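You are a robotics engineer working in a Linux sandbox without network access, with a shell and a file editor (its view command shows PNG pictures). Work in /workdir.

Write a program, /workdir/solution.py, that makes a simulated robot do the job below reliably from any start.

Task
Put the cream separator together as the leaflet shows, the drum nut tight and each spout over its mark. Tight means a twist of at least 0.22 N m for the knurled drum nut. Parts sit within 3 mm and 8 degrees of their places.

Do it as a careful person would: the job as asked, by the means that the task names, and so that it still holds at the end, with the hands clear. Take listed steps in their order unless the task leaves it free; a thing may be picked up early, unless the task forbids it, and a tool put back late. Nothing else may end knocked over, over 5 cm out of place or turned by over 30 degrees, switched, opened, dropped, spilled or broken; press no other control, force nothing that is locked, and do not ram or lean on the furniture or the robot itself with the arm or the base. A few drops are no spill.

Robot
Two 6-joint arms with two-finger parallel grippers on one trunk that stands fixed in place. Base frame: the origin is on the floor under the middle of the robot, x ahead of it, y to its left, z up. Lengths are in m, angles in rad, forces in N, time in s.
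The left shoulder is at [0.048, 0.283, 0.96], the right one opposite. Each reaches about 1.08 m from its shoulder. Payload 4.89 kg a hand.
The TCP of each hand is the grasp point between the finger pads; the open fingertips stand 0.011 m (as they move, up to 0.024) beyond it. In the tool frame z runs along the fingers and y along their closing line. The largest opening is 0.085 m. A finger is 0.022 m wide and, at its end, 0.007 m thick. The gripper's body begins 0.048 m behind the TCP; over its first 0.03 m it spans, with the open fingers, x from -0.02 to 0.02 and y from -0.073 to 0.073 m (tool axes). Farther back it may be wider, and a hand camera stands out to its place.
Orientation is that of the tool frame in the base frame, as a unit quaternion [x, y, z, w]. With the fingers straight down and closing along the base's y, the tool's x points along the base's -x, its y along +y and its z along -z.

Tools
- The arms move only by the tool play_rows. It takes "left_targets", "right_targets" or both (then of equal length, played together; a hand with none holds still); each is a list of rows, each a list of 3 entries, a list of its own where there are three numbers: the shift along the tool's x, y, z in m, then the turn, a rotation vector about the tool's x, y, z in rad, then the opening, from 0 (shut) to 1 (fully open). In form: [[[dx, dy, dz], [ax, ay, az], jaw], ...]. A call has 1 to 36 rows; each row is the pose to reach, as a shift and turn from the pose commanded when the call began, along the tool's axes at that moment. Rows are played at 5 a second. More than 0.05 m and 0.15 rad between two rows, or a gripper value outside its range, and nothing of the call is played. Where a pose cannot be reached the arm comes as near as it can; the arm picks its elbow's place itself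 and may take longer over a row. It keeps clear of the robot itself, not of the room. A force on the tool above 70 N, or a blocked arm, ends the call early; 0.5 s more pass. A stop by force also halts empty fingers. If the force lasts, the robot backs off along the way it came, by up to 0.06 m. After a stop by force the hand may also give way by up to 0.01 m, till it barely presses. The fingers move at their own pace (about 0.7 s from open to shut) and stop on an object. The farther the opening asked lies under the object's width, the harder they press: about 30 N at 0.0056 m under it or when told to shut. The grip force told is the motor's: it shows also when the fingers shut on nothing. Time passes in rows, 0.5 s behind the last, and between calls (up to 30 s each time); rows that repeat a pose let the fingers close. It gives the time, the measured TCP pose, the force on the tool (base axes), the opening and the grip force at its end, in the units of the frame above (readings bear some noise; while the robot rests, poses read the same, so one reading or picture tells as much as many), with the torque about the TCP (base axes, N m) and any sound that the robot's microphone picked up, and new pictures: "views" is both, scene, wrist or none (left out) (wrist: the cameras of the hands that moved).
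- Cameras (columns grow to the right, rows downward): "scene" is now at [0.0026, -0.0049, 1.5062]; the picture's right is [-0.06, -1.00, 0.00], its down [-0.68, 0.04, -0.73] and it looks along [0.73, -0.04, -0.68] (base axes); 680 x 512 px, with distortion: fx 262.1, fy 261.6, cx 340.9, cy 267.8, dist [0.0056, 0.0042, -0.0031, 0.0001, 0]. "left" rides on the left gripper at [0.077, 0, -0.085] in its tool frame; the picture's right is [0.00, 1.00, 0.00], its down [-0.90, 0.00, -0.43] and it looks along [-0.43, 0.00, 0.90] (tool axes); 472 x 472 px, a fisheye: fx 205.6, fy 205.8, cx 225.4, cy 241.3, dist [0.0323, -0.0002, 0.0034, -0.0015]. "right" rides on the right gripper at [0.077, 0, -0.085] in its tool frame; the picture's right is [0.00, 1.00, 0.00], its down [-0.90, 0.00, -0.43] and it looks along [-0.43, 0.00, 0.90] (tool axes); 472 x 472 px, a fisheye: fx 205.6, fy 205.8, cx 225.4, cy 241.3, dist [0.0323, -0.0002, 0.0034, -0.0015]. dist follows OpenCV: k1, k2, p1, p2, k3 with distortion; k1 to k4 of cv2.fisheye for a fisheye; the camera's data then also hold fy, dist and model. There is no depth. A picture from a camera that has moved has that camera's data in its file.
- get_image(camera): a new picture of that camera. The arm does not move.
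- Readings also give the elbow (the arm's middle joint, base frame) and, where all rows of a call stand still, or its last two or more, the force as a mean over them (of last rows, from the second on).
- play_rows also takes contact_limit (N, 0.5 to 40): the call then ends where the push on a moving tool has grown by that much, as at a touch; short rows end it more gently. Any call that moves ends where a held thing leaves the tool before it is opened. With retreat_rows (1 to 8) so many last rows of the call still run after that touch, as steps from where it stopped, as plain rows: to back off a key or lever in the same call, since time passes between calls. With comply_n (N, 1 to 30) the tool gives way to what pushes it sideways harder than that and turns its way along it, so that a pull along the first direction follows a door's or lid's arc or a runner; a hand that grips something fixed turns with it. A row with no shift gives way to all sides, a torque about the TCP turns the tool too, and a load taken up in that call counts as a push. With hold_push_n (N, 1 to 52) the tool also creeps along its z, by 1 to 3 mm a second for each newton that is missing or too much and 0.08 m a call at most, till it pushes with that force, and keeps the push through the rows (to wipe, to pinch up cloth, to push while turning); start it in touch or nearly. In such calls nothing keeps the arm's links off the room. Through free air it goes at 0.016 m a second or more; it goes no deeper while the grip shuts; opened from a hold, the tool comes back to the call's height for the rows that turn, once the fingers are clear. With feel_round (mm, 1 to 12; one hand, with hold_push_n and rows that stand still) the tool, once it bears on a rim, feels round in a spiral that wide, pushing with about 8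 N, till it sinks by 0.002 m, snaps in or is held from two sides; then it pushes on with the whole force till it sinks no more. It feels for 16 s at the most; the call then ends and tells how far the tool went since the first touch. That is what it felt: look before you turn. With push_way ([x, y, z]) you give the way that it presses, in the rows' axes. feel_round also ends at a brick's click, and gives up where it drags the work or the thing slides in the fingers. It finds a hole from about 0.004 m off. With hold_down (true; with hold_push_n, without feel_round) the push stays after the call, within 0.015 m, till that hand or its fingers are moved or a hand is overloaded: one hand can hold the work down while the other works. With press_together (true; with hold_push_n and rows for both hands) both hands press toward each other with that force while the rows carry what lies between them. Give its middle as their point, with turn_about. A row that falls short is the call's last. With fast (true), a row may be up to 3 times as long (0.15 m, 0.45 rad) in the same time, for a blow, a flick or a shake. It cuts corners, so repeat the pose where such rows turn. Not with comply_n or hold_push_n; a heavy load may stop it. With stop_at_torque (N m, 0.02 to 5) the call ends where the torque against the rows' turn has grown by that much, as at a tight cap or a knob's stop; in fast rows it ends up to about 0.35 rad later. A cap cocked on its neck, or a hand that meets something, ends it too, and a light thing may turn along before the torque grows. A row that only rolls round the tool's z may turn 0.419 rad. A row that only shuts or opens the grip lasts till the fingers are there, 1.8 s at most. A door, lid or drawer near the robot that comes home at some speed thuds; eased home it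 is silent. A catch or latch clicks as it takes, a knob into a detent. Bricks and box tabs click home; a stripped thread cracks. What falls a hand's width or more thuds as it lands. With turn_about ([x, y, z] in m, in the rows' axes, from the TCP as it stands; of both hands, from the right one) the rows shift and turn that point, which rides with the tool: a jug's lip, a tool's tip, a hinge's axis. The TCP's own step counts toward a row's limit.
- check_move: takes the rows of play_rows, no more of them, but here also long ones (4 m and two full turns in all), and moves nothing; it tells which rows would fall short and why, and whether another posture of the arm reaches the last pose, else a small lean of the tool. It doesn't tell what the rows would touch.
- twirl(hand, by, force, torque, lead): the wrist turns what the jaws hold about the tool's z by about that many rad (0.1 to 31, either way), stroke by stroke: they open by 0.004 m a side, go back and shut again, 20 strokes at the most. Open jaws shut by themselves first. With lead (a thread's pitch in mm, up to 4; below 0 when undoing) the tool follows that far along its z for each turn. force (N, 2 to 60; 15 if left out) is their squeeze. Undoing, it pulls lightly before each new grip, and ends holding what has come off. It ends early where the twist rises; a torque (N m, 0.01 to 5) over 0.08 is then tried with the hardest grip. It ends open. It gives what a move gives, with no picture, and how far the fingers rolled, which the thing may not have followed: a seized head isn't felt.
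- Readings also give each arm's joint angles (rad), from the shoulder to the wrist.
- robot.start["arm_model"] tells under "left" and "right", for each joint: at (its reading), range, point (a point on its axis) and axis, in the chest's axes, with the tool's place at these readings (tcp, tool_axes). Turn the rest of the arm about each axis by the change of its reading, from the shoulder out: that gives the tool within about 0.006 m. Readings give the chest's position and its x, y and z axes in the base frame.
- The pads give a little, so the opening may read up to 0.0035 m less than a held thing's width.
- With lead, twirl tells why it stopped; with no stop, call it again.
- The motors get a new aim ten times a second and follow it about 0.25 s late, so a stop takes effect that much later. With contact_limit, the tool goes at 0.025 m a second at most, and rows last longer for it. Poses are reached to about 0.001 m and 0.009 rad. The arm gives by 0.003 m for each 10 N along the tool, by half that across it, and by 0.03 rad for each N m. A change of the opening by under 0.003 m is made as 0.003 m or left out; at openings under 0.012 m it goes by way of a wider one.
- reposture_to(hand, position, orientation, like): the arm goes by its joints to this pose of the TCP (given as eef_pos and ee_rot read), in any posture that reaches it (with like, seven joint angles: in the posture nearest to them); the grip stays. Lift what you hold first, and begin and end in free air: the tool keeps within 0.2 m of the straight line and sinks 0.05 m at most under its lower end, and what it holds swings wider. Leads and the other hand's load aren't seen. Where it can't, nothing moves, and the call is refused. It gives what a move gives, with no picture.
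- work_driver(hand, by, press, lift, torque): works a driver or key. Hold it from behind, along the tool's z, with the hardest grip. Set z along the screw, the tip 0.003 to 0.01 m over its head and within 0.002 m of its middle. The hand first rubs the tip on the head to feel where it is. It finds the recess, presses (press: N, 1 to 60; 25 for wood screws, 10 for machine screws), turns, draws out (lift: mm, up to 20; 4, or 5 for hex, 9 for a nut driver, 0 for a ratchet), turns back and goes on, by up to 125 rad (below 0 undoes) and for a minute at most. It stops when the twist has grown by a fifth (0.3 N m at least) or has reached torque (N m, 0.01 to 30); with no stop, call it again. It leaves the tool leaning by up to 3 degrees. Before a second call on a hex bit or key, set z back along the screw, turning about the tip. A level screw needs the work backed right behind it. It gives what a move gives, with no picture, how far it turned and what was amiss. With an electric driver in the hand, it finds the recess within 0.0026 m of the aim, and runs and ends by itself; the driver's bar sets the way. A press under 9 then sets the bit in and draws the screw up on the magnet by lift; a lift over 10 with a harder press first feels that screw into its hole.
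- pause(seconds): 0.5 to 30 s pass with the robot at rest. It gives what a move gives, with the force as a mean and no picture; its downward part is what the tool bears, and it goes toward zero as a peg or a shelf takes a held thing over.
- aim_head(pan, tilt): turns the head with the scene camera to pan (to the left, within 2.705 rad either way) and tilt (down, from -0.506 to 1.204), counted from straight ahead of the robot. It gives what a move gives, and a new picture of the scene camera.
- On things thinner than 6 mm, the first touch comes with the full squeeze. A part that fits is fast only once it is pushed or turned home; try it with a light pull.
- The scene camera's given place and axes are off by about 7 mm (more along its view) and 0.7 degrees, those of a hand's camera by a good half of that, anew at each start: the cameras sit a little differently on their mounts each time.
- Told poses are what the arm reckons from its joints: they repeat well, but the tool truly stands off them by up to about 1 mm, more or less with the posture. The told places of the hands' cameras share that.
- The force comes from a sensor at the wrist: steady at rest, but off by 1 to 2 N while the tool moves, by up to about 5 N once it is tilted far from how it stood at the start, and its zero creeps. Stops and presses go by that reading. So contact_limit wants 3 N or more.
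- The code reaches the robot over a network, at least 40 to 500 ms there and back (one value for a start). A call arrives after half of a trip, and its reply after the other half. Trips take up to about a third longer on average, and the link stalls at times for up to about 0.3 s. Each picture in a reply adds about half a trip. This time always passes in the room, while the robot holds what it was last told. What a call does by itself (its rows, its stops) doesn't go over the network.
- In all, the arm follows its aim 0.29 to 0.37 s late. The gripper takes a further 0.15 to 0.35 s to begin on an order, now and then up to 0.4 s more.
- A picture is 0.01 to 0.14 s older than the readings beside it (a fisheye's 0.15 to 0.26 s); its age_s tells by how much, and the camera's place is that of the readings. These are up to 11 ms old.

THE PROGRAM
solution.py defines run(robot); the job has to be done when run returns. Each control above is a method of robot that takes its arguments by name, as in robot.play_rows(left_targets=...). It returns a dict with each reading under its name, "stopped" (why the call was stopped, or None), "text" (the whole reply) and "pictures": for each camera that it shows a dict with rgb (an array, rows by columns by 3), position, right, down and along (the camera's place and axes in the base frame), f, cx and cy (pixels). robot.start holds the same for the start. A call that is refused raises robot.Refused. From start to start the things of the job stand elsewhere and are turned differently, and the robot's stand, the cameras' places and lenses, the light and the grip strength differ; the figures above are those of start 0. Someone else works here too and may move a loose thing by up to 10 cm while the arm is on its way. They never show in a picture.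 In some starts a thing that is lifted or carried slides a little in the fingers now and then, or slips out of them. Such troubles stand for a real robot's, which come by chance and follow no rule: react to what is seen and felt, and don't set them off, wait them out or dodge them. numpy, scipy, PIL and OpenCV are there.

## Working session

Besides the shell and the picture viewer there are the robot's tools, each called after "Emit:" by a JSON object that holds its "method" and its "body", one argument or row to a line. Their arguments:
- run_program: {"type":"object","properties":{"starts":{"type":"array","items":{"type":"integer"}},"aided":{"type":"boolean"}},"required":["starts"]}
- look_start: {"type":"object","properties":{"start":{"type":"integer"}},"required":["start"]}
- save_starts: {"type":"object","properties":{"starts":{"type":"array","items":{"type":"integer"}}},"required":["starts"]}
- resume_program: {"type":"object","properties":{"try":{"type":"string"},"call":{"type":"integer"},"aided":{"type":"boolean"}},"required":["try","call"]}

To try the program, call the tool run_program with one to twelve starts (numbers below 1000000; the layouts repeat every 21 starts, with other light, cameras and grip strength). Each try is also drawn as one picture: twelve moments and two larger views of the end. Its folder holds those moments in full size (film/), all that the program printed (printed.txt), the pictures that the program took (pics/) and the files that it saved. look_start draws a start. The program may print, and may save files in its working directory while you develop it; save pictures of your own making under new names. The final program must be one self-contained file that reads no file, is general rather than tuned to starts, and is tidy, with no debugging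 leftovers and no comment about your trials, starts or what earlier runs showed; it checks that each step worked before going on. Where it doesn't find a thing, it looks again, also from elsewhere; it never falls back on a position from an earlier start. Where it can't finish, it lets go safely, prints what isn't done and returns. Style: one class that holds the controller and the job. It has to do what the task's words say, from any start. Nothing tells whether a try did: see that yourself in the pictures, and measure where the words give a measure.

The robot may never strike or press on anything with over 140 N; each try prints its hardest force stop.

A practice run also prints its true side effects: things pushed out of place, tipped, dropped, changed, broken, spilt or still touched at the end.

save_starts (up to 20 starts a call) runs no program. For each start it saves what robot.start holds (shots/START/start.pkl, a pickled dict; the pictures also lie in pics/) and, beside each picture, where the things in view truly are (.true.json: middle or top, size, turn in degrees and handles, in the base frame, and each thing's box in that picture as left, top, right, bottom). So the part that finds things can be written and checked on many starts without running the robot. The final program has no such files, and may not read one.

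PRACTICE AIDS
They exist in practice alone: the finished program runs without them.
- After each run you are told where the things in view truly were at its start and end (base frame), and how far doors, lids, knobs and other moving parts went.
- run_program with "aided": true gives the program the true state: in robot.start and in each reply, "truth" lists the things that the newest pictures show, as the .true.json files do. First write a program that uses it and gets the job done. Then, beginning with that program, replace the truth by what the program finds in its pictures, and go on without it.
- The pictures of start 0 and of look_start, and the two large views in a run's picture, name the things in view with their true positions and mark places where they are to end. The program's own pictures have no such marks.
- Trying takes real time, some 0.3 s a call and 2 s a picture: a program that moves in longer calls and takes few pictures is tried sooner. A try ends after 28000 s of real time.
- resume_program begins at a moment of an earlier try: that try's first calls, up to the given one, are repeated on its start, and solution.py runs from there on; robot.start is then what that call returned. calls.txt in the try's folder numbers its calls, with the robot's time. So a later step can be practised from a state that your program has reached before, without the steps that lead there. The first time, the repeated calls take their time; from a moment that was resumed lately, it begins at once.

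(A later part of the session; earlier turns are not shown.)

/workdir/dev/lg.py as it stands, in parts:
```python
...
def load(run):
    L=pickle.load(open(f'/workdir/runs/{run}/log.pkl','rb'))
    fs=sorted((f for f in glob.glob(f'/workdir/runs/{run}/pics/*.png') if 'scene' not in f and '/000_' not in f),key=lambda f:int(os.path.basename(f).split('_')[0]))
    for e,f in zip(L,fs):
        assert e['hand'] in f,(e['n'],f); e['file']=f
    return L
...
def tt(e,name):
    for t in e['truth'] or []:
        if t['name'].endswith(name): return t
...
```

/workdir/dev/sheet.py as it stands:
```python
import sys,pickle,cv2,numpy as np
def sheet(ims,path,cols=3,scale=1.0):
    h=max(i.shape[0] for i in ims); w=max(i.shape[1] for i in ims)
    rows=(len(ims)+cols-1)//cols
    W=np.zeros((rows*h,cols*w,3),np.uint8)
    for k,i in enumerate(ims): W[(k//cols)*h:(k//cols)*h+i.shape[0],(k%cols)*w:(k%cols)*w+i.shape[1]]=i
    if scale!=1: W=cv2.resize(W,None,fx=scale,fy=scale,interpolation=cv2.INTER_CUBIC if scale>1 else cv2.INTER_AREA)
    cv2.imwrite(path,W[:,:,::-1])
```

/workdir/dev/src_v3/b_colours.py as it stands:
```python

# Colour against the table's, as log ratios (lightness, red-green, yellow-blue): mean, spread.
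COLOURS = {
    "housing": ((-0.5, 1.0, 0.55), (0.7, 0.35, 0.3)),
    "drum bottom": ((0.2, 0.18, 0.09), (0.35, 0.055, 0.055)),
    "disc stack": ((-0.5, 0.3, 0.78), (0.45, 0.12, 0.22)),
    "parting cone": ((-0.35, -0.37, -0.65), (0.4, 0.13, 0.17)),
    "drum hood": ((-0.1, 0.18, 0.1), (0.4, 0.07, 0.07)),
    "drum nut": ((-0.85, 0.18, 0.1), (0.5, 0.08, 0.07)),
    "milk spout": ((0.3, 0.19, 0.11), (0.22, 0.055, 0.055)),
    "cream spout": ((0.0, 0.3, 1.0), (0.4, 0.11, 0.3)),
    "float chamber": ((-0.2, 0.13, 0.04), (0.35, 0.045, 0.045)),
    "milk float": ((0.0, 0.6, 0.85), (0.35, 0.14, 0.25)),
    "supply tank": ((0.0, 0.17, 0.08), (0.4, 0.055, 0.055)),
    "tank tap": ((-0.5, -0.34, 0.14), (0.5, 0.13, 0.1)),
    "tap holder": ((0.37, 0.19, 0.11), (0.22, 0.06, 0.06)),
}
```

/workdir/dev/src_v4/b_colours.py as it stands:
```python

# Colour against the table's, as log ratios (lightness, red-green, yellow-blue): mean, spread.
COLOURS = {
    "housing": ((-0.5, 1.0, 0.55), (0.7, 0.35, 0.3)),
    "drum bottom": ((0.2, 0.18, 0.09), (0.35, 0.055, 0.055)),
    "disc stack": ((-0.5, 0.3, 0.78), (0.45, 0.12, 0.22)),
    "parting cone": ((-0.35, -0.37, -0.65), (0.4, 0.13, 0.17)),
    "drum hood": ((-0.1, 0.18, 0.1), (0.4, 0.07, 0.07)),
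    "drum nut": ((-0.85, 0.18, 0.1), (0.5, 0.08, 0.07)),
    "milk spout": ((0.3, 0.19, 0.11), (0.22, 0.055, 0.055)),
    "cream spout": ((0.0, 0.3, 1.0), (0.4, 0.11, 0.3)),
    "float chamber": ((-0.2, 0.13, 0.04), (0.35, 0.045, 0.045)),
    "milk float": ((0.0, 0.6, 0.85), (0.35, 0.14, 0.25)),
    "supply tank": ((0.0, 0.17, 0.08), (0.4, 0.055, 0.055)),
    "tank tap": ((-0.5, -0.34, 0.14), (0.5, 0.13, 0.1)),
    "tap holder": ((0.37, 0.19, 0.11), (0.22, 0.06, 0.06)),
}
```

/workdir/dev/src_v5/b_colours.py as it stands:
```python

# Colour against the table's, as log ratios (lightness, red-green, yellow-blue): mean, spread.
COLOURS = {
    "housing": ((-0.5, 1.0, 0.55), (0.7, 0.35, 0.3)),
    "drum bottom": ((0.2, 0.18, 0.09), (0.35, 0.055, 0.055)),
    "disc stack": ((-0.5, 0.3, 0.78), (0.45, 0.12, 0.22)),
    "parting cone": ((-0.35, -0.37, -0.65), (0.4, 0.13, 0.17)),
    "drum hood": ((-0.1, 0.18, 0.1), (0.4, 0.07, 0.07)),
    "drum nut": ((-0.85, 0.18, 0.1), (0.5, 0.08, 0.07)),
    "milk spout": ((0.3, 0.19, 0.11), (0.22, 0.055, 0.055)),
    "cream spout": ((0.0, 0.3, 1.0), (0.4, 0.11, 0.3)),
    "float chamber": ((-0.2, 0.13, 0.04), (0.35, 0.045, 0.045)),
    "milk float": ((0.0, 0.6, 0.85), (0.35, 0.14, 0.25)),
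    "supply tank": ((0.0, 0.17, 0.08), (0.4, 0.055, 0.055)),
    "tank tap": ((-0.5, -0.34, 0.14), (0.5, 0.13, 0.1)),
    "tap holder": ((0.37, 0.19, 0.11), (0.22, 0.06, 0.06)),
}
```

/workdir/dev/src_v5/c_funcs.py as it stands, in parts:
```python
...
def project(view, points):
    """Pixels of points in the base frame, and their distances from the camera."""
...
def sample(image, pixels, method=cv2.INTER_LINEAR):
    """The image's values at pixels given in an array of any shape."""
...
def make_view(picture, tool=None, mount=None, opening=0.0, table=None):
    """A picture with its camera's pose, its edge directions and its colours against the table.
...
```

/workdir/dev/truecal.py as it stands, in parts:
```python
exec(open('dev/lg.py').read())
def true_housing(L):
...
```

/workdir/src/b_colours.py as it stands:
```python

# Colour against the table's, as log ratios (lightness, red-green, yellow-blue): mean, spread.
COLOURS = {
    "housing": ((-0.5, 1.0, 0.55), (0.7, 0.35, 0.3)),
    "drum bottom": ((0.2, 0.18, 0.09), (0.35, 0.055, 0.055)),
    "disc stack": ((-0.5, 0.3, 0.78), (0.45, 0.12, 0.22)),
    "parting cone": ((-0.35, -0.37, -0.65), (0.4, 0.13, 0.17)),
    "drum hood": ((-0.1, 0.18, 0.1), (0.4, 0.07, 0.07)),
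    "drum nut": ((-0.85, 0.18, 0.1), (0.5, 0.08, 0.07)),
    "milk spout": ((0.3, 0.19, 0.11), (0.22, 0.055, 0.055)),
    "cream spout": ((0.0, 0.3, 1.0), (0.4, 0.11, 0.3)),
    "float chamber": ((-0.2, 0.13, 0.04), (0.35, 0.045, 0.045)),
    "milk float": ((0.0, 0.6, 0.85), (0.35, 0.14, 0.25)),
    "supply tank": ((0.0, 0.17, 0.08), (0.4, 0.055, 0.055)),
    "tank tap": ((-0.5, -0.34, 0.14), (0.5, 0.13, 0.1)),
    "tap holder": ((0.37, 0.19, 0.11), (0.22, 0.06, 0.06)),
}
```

View /workdir/dev/o.png

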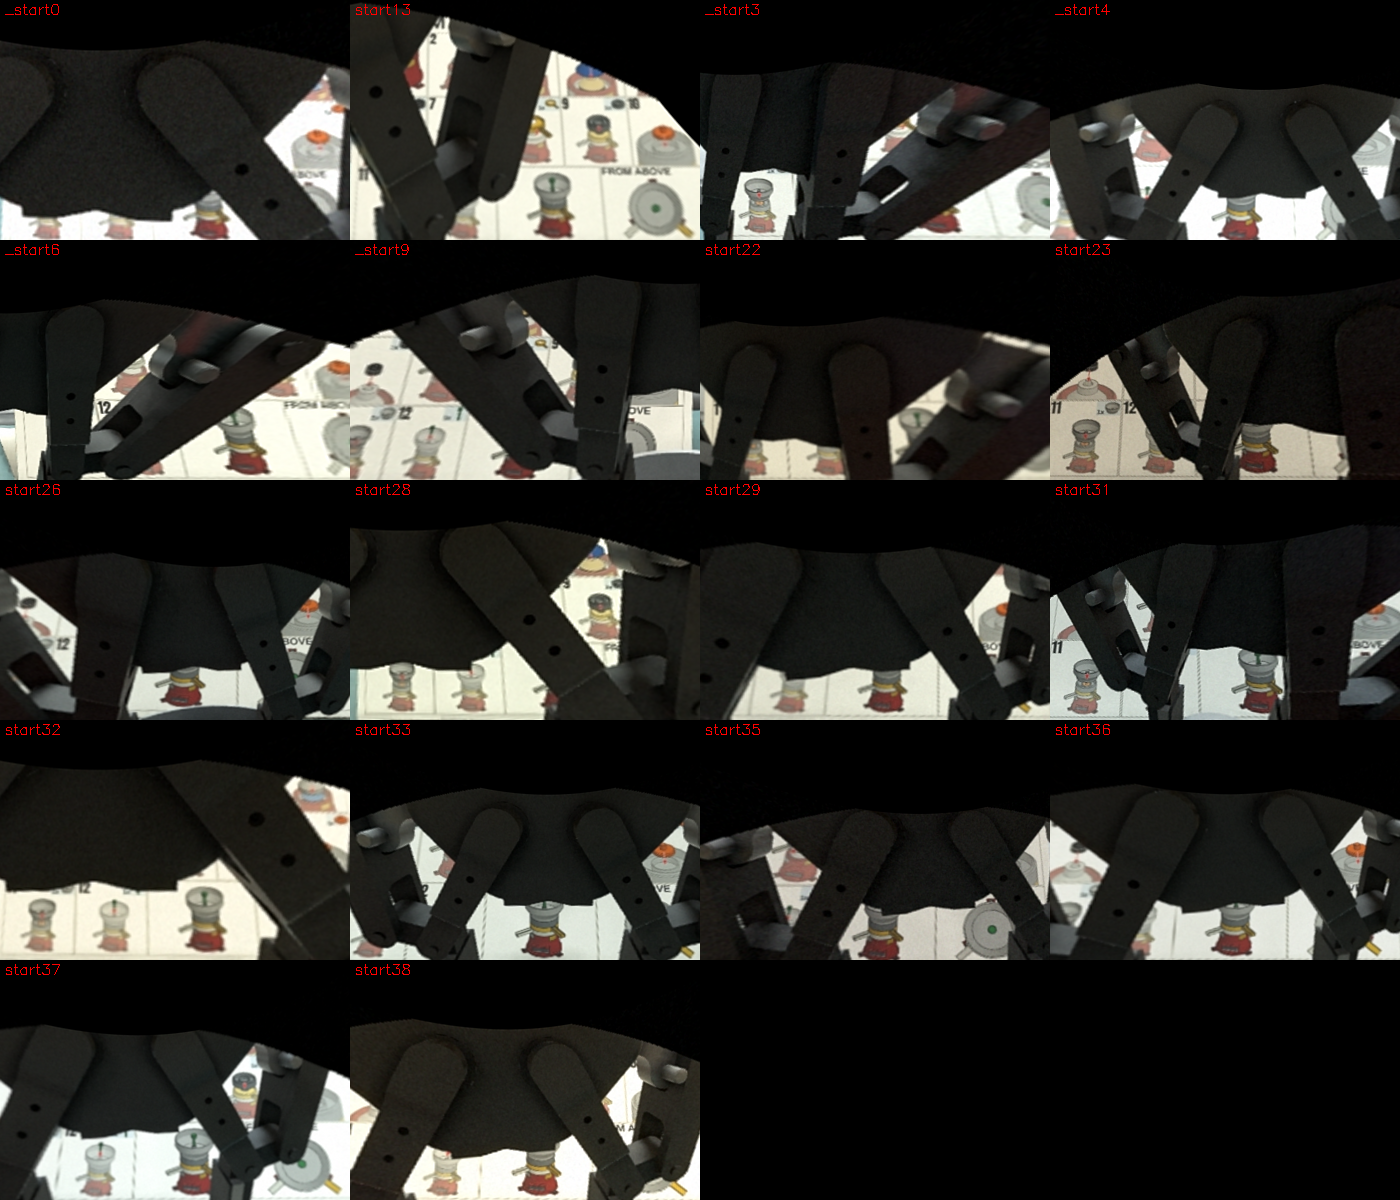

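```bash
cd /workdir; export OMP_NUM_THREADS=1; cat > dev/t1.py <<'E'
exec(open('dev/lg.py').read())
ims=[]
for run in sorted(glob.glob('runs/01[35]_start*')):
    L=load(run[5:]); t=next((tt(e,'leaflet') for e in L if tt(e,'leaflet')),None)
    a=np.radians(t['yaw']+90); c=np.array(t['centre']); u,w=np.meshgrid(np.linspace(-0.23,0.23,350),np.linspace(0.19,-0.17,260))
    P=c+u[...,None]*np.array([np.sin(a),-np.cos(a),0])+w[...,None]*np.array([0.5,0,0.86])
    f=sorted(glob.glob(run+'/pics/*scene.png'))[-1]; j=json.load(open(f[:-3]+'json'))
    v=make_view({**j,'rgb':cv2.imread(f)[:,:,::-1]})
    im=np.clip(sample(v.rgb,project(v,P)[0],cv2.INTER_CUBIC),0,255).astype(np.uint8).copy(); cv2.putText(im,run[-7:],(4,14),0,0.5,(255,0,0)); ims.append(im)
ims=ims[:16]
cv2.imwrite('dev/o.png',np.vstack([np.hstack(ims[i:i+4]) for i in range(0,len(ims),4)])[:,:,::-1])
E
timeout 570 python dev/t1.py; ls runs | head -12; ls pics | head
```

```text
003_start0
004_start0
005_start0
006_start1
006_start10
006_start11
006_start13
006_start15
006_start17
006_start2
006_start4
006_start6
a.png
all_scene.png
b0.png
b1.png
b2.png
z0.png
```

View /workdir/dev/o.png

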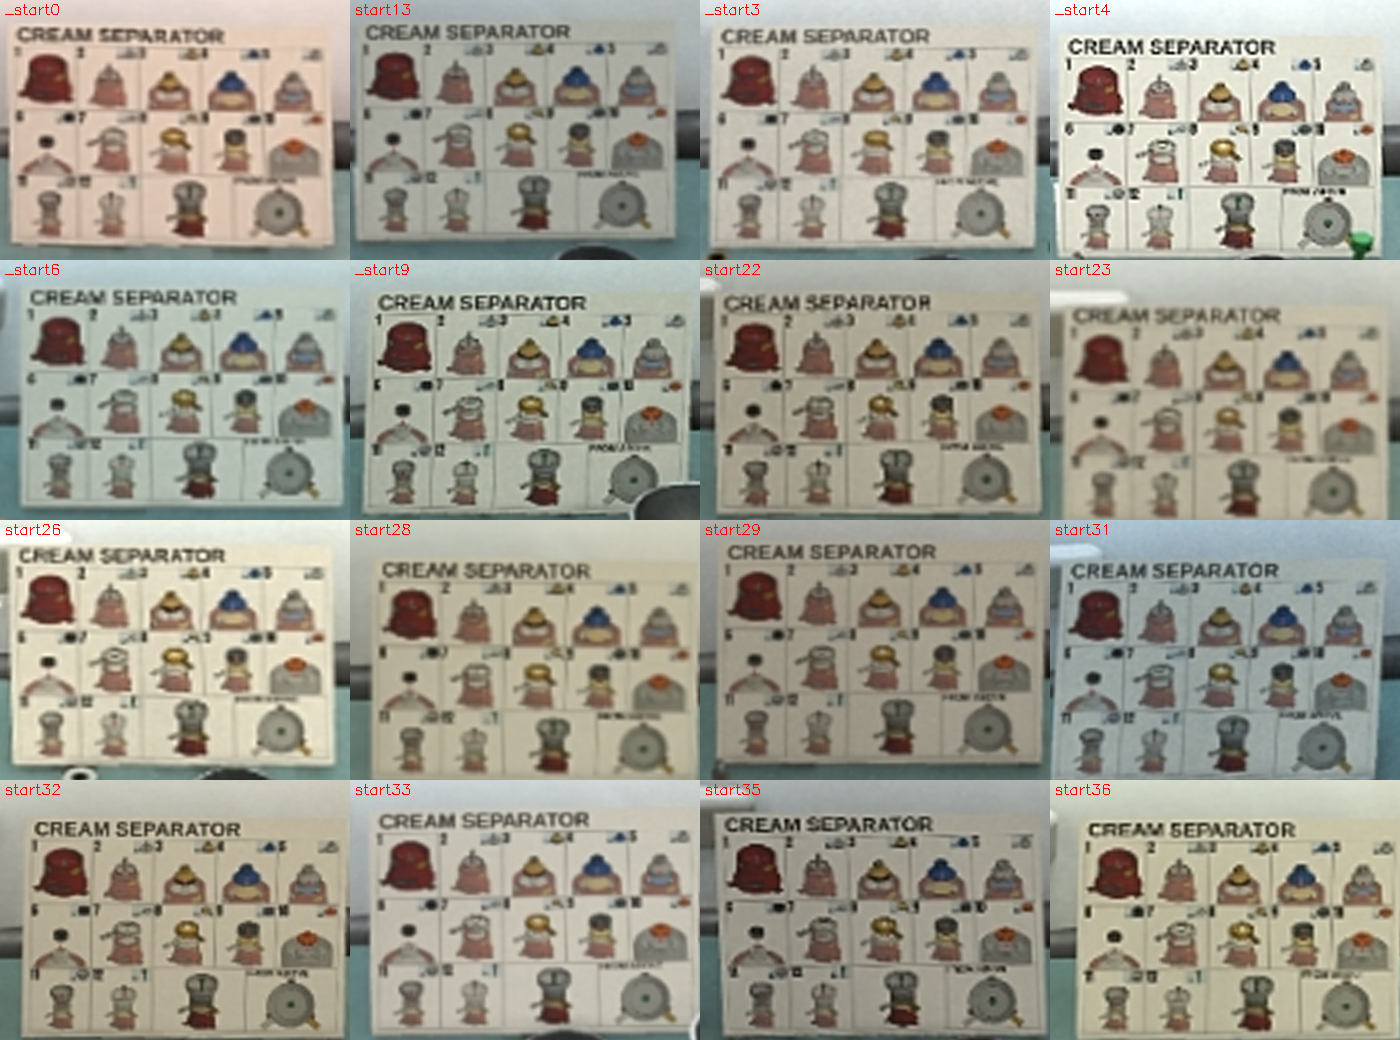

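```bash
cd /workdir; for f in runs/014_start*/trace.txt; do grep -B6 "FAILED.*not between" $f | grep "PLAN\|jaw\|guarded\|sight" | cut -c1-170 | awk -v f=$f 'NR==1{print f} {print}' | head -16; done | head -90
```

```text
runs/014_start1/trace.txt
#608 t=1520 PLAN float chamber right value -5.05 detour 1 w 4 lean 136 world 44 radial handicap [  83.1 -311.9   40.3] tilt 179.7 yaw 118 1.7s
#611 t=1538   sight float chamber ev 0.49 edge 0.71 [  84.1 -312.4   40.3] tilt 179.7 yaw 118 true [  82.4 -311.7    0. ] tilt 180 yaw -89.0
#615 t=1542   sight float chamber ev 0.40 edge 0.68 [  83.9 -312.5   40.3] tilt 179.7 yaw 118 true [  82.4 -311.7    0. ] tilt 180 yaw -89.0
#616 t=1547   guarded False off goal [0.6 0.2 0.9] F [-0.8  0.1  2. ]
#617 t=1549   jaw 0 -> 8.4 grip 41.8 F [-0.6  0.2  1.8]
#669 t=1663 PLAN float chamber right value -5.07 detour 1 w 4 lean 136 world 44 radial handicap [-202.  -228.3   40.7] tilt 179.8 yaw 108 1.2s
#672 t=1677   sight float chamber ev 0.45 edge 0.71 [-202.6 -228.1   40.7] tilt 179.8 yaw 108 true [-203.6 -228.7    0. ] tilt 180 yaw -256.0
#676 t=1682   sight float chamber ev 0.45 edge 0.70 [-202.5 -228.1   40.7] tilt 179.8 yaw 108 true [-203.6 -228.7    0. ] tilt 180 yaw -256.0
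#677 t=1687   guarded False off goal [-0.5 -0.2  0.3] F [-0.1 -0.2  1.7]
#678 t=1689   jaw 0 -> 8.1 grip 42.1 F [0.3 0.  2.5]
#722 t=1787 PLAN float chamber right value -5.08 detour 1 w 4 lean 136 world 44 radial handicap [ -54.6 -192.4   40.4] tilt 179.9 yaw 71 2.0s
#726 t=1808   sight float chamber ev 0.46 edge 0.69 [ -53.5 -192.8   40.4] tilt 179.9 yaw 71 
#728 t=1810   sight float chamber ev 0.44 edge 0.68 [ -53.7 -192.8   40.4] tilt 179.9 yaw 71 
#729 t=1815   guarded False off goal [ 0.1 -0.3 -0.3] F [ 0.  -0.6  0.9]
#730 t=1817   jaw 0 -> 8.1 grip 41.9 F [-0.2 -0.8  1.2]
runs/014_start11/trace.txt
#418 t=1078 PLAN float chamber right value -5.05 detour 1 w 4 lean 136 world 44 radial handicap [  56.9 -257.5   40.7] tilt 179.7 yaw 112 2.3s
#421 t=1096   sight float chamber ev 0.39 edge 0.64 [  57.4 -257.8   40.7] tilt 179.7 yaw 112 
#423 t=1098   sight float chamber ev 0.40 edge 0.63 [  57.1 -257.7   40.7] tilt 179.7 yaw 112 
#424 t=1103   guarded False off goal [ 0.2  0.1 -0.6] F [-3.   0.1  0. ]
#425 t=1105   jaw 0 -> 8.5 grip 36.0 F [-2.7  0.4  1.1]
#439 t=1136 PLAN float chamber right value -5.06 detour 1 w 4 lean 136 world 44 radial handicap [  53.2 -256.2   40.5] tilt 179.8 yaw 138 2.4s
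#443 t=1156   sight float chamber ev 0.36 edge 0.64 [  53.  -256.2   40.5] tilt 179.8 yaw 138 true [  52.7 -256.     0. ] tilt 180 yaw -264.0
#445 t=1158   sight float chamber ev 0.39 edge 0.62 [  53.4 -255.7   40.5] tilt 179.8 yaw 138 true [  52.7 -256.     0. ] tilt 180 yaw -264.0
#446 t=1164   guarded False off goal [-0.   0.1 -0.5] F [-2.2  1.   0.6]
#447 t=1166   jaw 0 -> 8.2 grip 36.2 F [-2.   1.1  0.2]
#544 t=1458 PLAN float chamber right value -5.58 detour 1 w 4 lean 136 world 47 radial handicap [ 182.3 -306.7   42.6] tilt 177.1 yaw 128 2.3s
#547 t=1478   sight float chamber ev 0.36 edge 0.50 [ 182.8 -312.3   42.6] tilt 177.1 yaw 128 true [ 181.7 -311.     0. ] tilt 180 yaw -145.0
#549 t=1480   sight float chamber ev 0.34 edge 0.51 [ 181.7 -312.9   42.6] tilt 177.1 yaw 128 true [ 181.7 -311.     0. ] tilt 180 yaw -145.0
#550 t=1485   guarded False off goal [ 0.3 -0.5  0.2] F [-3.1  0.9  0.1]
#551 t=1487   jaw 0 -> 8.5 grip 35.9 F [-2.6  0.8  0. ]
runs/014_start14/trace.txt
#113 t=212 PLAN parting cone left value -6.94 detour 2 w 74 lean 176 world 3   [-43.8 282.8  36.5] tilt 178.5 yaw 3 1.5s
#116 t=230   sight parting cone ev 0.52 edge 0.63 [-43.9 282.8  36.5] tilt 178.5 yaw 3 true [-44.4 282.3   0. ] tilt 180 yaw 72.0
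#119 t=232   sight parting cone ev 0.48 edge 0.61 [-43.9 282.8  36.5] tilt 178.5 yaw 3 true [-44.4 282.3   0. ] tilt 180 yaw 72.0
#120 t=235   guarded False off goal [ 0.5 -0.   0.5] F [ 0.2 -0.2  0.6]
#121 t=238   jaw 0 -> 68.5 grip 35.3 F [-0.4 -0.6  2.6]
#135 t=264 PLAN parting cone left value -6.96 detour 2 w 74 lean 176 world 2   [-43.5 282.8  36.9] tilt 178.4 yaw -37 1.4s
#139 t=283   sight parting cone ev 0.48 edge 0.60 [-43.6 282.9  36.9] tilt 178.4 yaw -37 true [-43.4 281.3   0. ] tilt 180 yaw 71.0
#141 t=285   sight parting cone ev 0.46 edge 0.57 [-43.6 282.8  36.9] tilt 178.4 yaw -37 true [-43.4 281.3   0. ] tilt 180 yaw 71.0
#142 t=287   guarded False off goal [ 0.5 -0.1  0.2] F [0.1 0.2 0.2]
#143 t=290   jaw 0 -> 68.8 grip 36.0 F [-0.5 -0.4  3.3]
#157 t=315 PLAN parting cone left value -7.03 detour 2 w 74 lean 176 world 3   [-43.7 282.7  36.4] tilt 178.4 yaw 1 2.6s
#160 t=331   sight parting cone ev 0.58 edge 0.67 [-43.7 282.6  36.4] tilt 178.4 yaw 1 true [-43.4 282.3   0. ] tilt 180 yaw 72.0
#164 t=334   sight parting cone ev 0.54 edge 0.65 [-43.7 282.9  36.4] tilt 178.4 yaw 1 true [-43.4 282.3   0. ] tilt 180 yaw 72.0
#165 t=337   guarded False off goal [ 0.5 -0.4  0.5] F [-0.2  0.1  0.6]
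#166 t=340   jaw 0 -> 69.1 grip 34.7 F [-0.3 -0.1  4.8]
runs/014_start8/trace.txt
#427 t=1133 PLAN milk spout right value -4.43 detour 1 w 22 lean 136 world 44   [-208.5 -115.3   29.3] tilt 179.6 yaw 156 0.3s
#431 t=1152   sight milk spout ev 0.23 edge 0.48 [-209.7 -115.5   29.3] tilt 179.6 yaw 156 true [-215.4  -44.     0. ] tilt 180 yaw -85.0
#433 t=1154   sight milk spout ev 0.15 edge 0.48 [-209.3 -115.7   29.3] tilt 179.6 yaw 156 true [-215.4  -44.     0. ] tilt 180 yaw -85.0
#434 t=1158   guarded False off goal [ 0.1 -0.1 -0.6] F [-1.8  0.6  2.1]
#435 t=1160   jaw 0 -> 0.0 grip 19.1 F [-0.7  0.7  2.5]
#449 t=1188 PLAN milk spout right value -4.45 detour 1 w 22 lean 136 world 44   [-208.6 -115.5   30. ] tilt 179.5 yaw -111 0.7s
#452 t=1203   sight milk spout ev 0.29 edge 0.51 [-209.4 -118.1   30. ] tilt 179.5 yaw -112 true [-215.4  -44.     0. ] tilt 180 yaw -85.0
#455 t=1207   sight milk spout ev 0.26 edge 0.48 [-209.  -117.8   30. ] tilt 179.5 yaw -113 true [-215.4  -44.     0. ] tilt 180 yaw -85.0
#456 t=1211   guarded False off goal [-0.3 -0.4  0.6] F [-1.3  0.  -0.5]
#457 t=1213   jaw 0 -> 0.0 grip 19.7 F [-1.2 -0.1 -0.7]
#472 t=1246 PLAN milk spout right value -4.94 detour 1 w 22 lean 136 world 44  handicap [-208.6 -115.4   29.5] tilt 179.8 yaw -99 0.3s
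#476 t=1267   sight milk spout ev 0.48 edge 0.60 [-208.7 -116.1   29.5] tilt 179.8 yaw -99 true [-215.4  -44.     0. ] tilt 180 yaw -85.0
#478 t=1269   sight milk spout ev 0.48 edge 0.58 [-208.6 -116.3   29.5] tilt 179.8 yaw -99 true [-215.4  -44.     0. ] tilt 180 yaw -85.0
#479 t=1274   guarded False off goal [-0.2 -0.3 -0.4] F [-1.1 -1.1 -0.3]
#480 t=1276   jaw 0 -> 0.0 grip 19.3 F [-0.7 -1.4 -0.5]
```

```bash
cd /workdir; ls; ls dev dev/src*/ | head -100; wc -l dev/src/* solution.py; cat dev/build.sh
```

```text
__pycache__
dev
pics
runs
shots
solution.py
src
start0
dev:
__pycache__
base.py
build.sh
bundle.py
cal0.pkl
cal0.py
cal1.py
cal6.pkl
cal_tmp.pkl
caltest.py
debug.py
drops.py
ed.py
err.py
explore1.py
explore2.py
final.py
fit.py
geo.py
heat.py
lg.py
loc.py
o.png
o1.txt
o2.txt
plan_all.py
sheet.py
solution_v5.py
src_v1
src_v2
src_v3
src_v4
src_v5
sum.py
t1.py
t2.py
t3.py
t4.py
t5.py
t6.py
truecal.pkl
truecal.py
truth.py
under.pkl
vis.py
x.py

dev/src_v1/:
a_head.py
b_colours.py
b_job.py
c_funcs.py
d_kin.py
e_class.py

dev/src_v2/:
a_head.py
b_colours.py
b_job.py
c_funcs.py
d_kin.py
e_class.py

dev/src_v3/:
a_head.py
b_colours.py
b_job.py
c_funcs.py
d_kin.py
e_class.py

dev/src_v4/:
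a_head.py
b_colours.py
b_job.py
c_funcs.py
d_kin.py
e_class.py

dev/src_v5/:
a_head.py
b_colours.py
b_job.py
c_funcs.py
d_kin.py
e_class.py
 1761 solution.py
 1761 total
#!/bin/bash
cd /workdir
cat src/a_head.py src/b_colours.py src/b_job.py src/c_funcs.py src/d_kin.py src/e_class.py > dev/final.py
if [ "$1" = final ]; then cp dev/final.py solution.py; else cat dev/final.py dev/debug.py $1 > solution.py; fi
python -m py_compile solution.py && wc -l solution.pywc: 'dev/src/*': No such file or directory
```

```bash
cd /workdir; wc -l src/*; cat src/a_head.py src/b_job.py; head -c 1500 src/b_colours.py
```

```text
   60 src/a_head.py
   17 src/b_colours.py
   41 src/b_job.py
  714 src/c_funcs.py
  258 src/d_kin.py
  671 src/e_class.py
 1761 total
"""Puts the cream separator together in the order of its leaflet.

Every part is a solid of revolution (the spouts also have a channel). Its outline serves
to find it in the pictures, to measure how it sits in the fingers and to plan paths.
Poses are 4 x 4 matrices in the base frame; a part's origin is the middle of its foot.
"""
from collections import namedtuple
from contextlib import suppress
from itertools import product
from types import SimpleNamespace

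import cv2
import numpy as np
from scipy.optimize import least_squares
from scipy.spatial import ConvexHull, cKDTree
from scipy.spatial.transform import Rotation

MM = 0.001
TABLE = 0.74
UP = np.array([0.0, 0.0, 1.0])
HANDS = ("left", "right")
SIDE = {"left": 1, "right": -1}

# The arm: base axis, shoulder height, links, sideways offset, wrist offset, wrist to TCP.
BASE_X, BASE_Y, SHOULDER = 0.06, 0.42, 0.96
UPPER_ARM, FOREARM, ARM_OFFSET, WRIST_OFFSET, TOOL_LENGTH = 0.425, 0.392, 0.134, 0.1, 0.242
FULL_OPENING, SPARE_OPENING, CARRYING_GAP = 0.085, 0.014, 0.022
CAMERA_PLACE, CAMERA_PITCH = (0.077, 0.0, -0.085), 0.4428

# Outlines as (radius, height) in mm, from the top's middle outward, down and back under.
SPOUT_RIM = [(53.3, 12.7), (53.3, 28.8), (55.8, 29), (57, 22), (62.2, 22), (62.1, 0), (58.7, 0),
             (57.6, 7.3), (54, 9.3)]
OUTLINES = {
    "housing": [(0, 95.3), (4.3, 95.3), (6.2, 91.4), (5.8, 76.3), (10.1, 76.3), (10, 71),
                (53.3, 71), (53.2, 107.1), (55.3, 106.7), (56.9, 100.2), (62, 100), (62, 59),
                (76, 8), (75.7, 0), (0, 0)],
    "drum bottom": [(0, 78), (5, 78), (5.9, 76), (5.9, 64.5), (8.7, 64.2), (10, 58), (10, 6.2),
                    (42.7, 6.2), (43.7, 12.7), (46.1, 13), (45.3, 0), (6.5, 0), (6.5, 20), (0, 20)],
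    "disc stack": [(10.3, 48.2), (14, 47.1), (13.9, 35.3), (32.9, 14.1), (32.8, 0), (10.8, 0)],
    "parting cone": [(10.3, 36.2), (17.3, 35.3), (17.3, 23.5), (37.1, 1.4), (34.5, 0),
                     (13.7, 23.4), (10.4, 23.4)],
    "drum hood": [(10.3, 60.1), (21.1, 59.3), (21.1, 41.7), (42, 17.9), (41.8, 0), (39, 0),
                  (38.5, 15), (17.5, 39.5), (10.5, 39.5)],
    "drum nut": [(6, 14), (18, 13), (17.8, 0), (6.2, 0)],
    "milk spout": [(25.3, 25.8)] + SPOUT_RIM + [(25.7, 23.3)],
    "cream spout": [(22.5, 25.8)] + SPOUT_RIM + [(23, 23.1)],
    "float chamber": [(0, 17.3), (25.7, 17.3), (26.6, 31), (29.1, 31.1), (28.8, 17.2),
                      (53.3, 17.3), (53.2, 41), (55.6, 40.9), (57, 34), (62, 34), (62, 0),
                      (58.3, 0), (57.5, 7), (53.3, 7), (53.3, 14), (0, 14)],
    "milk float": [(0, 22.6), (6.9, 22.4), (6.8, 10.7), (24.5, 8.5), (24.5, 1.6), (23, 0), (0, 0)],
    "supply tank": [(0, 14.3), (7.4, 14.3), (7.5, 40), (9.7, 40), (9.9, 14.3), (59.6, 14.3),
                    (75, 40), (80.7, 82), (85.4, 82), (81, 43), (74, 26), (62, 13), (62, 0),
                    (58.5, 0), (57.5, 7), (53.3, 7), (53.3, 11), (0, 11)],
    "tank tap": [(0, 90), (11, 90), (12.9, 88), (12.9, 74), (5.7, 72), (5.6, 2), (4.4, 0), (0, 0)],
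    "tap holder": [(6.7, 32), (11, 32), (11, 9), (26, 6), (26, 0), (0, 0), (0, 4), (6.7, 4)],
}
# A spout's channel runs along the part's x: (distance, top, bottom) at its ends, half width.
CHANNEL, CHANNEL_HALF_WIDTH = ((61, 20, 7), (133, 14.5, 1)), 11
LABEL_RADIUS, LABEL_HALF_ANGLE = 0.063, np.radians(17)
LEAFLET_WIDTH, LEAFLET_HEIGHT = 0.42, 0.31

# The leaflet's steps: each part with the height in mm of its foot when it is seated.
STEPS = {
    "drum bottom": 76, "disc stack": 82, "parting cone": 97, "drum hood": 82, "drum nut": 142,
    "milk spout": 100, "cream spout": 122, "float chamber": 144, "milk float": 161,
    "supply tank": 178, "tank tap": 192,
}
# The nut: the twist to give it (N m), its thread's pitch and its foot's height on the stud (mm),
# and the pull (N) that it has to bear once its thread has taken.
NUT_TWIST, NUT_PITCH, NUT_START, NUT_PULL = 0.33, 1.7, 152.5, 1.5

# A way to hold a part, in mm and degrees: the width, the height of the grip point, the least and the
# greatest lean against the part's axis, the greatest lean with which it can be seated, the height of
# the surface under the fingertips, the distance from the axis, whether it closes along that radius
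# and how far the fingertips reach past the grip point.
Hold = namedtuple("Hold", "width height leans seating floor offset radial depth",
                  defaults=(-1, -99, 0, False, 6))
SPOUT_HOLDS = [Hold(22, 12, (0, 24), 24, 2, 79), Hold(22, 10, (32, 180), offset=105),
               Hold(42.5, 24.5, (0, 40), offset=40.7, radial=True, depth=14)]
HOLDS = {
    "drum bottom": [Hold(20, 46, (0, 128), 32)],
    "disc stack": [Hold(28, 42.5, (0, 104), 40, 32), Hold(66, 7, (48, 180))],
    "parting cone": [Hold(33, 31, (0, 104), 40, 21.5), Hold(74, 2, (48, 180))],
    "drum hood": [Hold(42, 50, (0, 112), 40, 40), Hold(3, 7, (128, 180), offset=40.4, radial=True)],
    "drum nut": [Hold(36, 9, (0, 48), 0, 1.5), Hold(36, 7, (56, 120))],
    "milk spout": SPOUT_HOLDS,
    "cream spout": SPOUT_HOLDS,
    "float chamber": [Hold(58, 25.5, (0, 48), 24, 18.5), Hold(4, 1, (128, 180), offset=60, radial=True)],
    "milk float": [Hold(14, 18, (0, 104), 32, 11), Hold(49, 5, (40, 180))],
    "supply tank": [Hold(19.5, 26, (0, 24), 24, 16), Hold(4, 1, (128, 180), offset=60, radial=True)],
    "tank tap": [Hold(26, 80, (0, 120), 72), Hold(11.3, 55, (48, 120), 72)],
}

# Evidence from which a find is clear, likely or at least worth a try.
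CLEAR, LIKELY, FAINT = 0.34, 0.27, 0.17
SPARE_ATTEMPTS = 24
# Tries at a seat, in mm: the sideways offset, and how far above the seat the part may be let go.
SEAT_TRIES = [(0, 0, 4.5), (0, 0, 4.5), (1.2, 0, 4.5), (-1.2, 0, 4.5), (0, 1.2, 4.5), (0, -1.2, 4.5),
              (0, 0, 10)]
# How far a part may have shifted (m) and turned (rad) between the pads, along the tool's axes.
SLIDE_SPREAD = np.array([0.003, 0.0007, 0.003, 0.007, 0.05, 0.007])

# Colour against the table's, as log ratios (lightness, red-green, yellow-blue): mean, spread.
COLOURS = {
    "housing": ((-0.5, 1.0, 0.55), (0.7, 0.35, 0.3)),
    "drum bottom": ((0.2, 0.18, 0.09), (0.35, 0.055, 0.055)),
    "disc stack": ((-0.5, 0.3, 0.78), (0.45, 0.12, 0.22)),
    "parting cone": ((-0.35, -0.37, -0.65), (0.4, 0.13, 0.17)),
    "drum hood": ((-0.1, 0.18, 0.1), (0.4, 0.07, 0.07)),
    "drum nut": ((-0.85, 0.18, 0.1), (0.5, 0.08, 0.07)),
    "milk spout": ((0.3, 0.19, 0.11), (0.22, 0.055, 0.055)),
    "cream spout": ((0.0, 0.3, 1.0), (0.4, 0.11, 0.3)),
    "float chamber": ((-0.2, 0.13, 0.04), (0.35, 0.045, 0.045)),
    "milk float": ((0.0, 0.6, 0.85), (0.35, 0.14, 0.25)),
    "supply tank": ((0.0, 0.17, 0.08), (0.4, 0.055, 0.055)),
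    "tank tap": ((-0.5, -0.34, 0.14), (0.5, 0.13, 0.1)),
    "tap holder": ((0.37, 0.19, 0.11), (0.22, 0.06, 0.06)),
}
```

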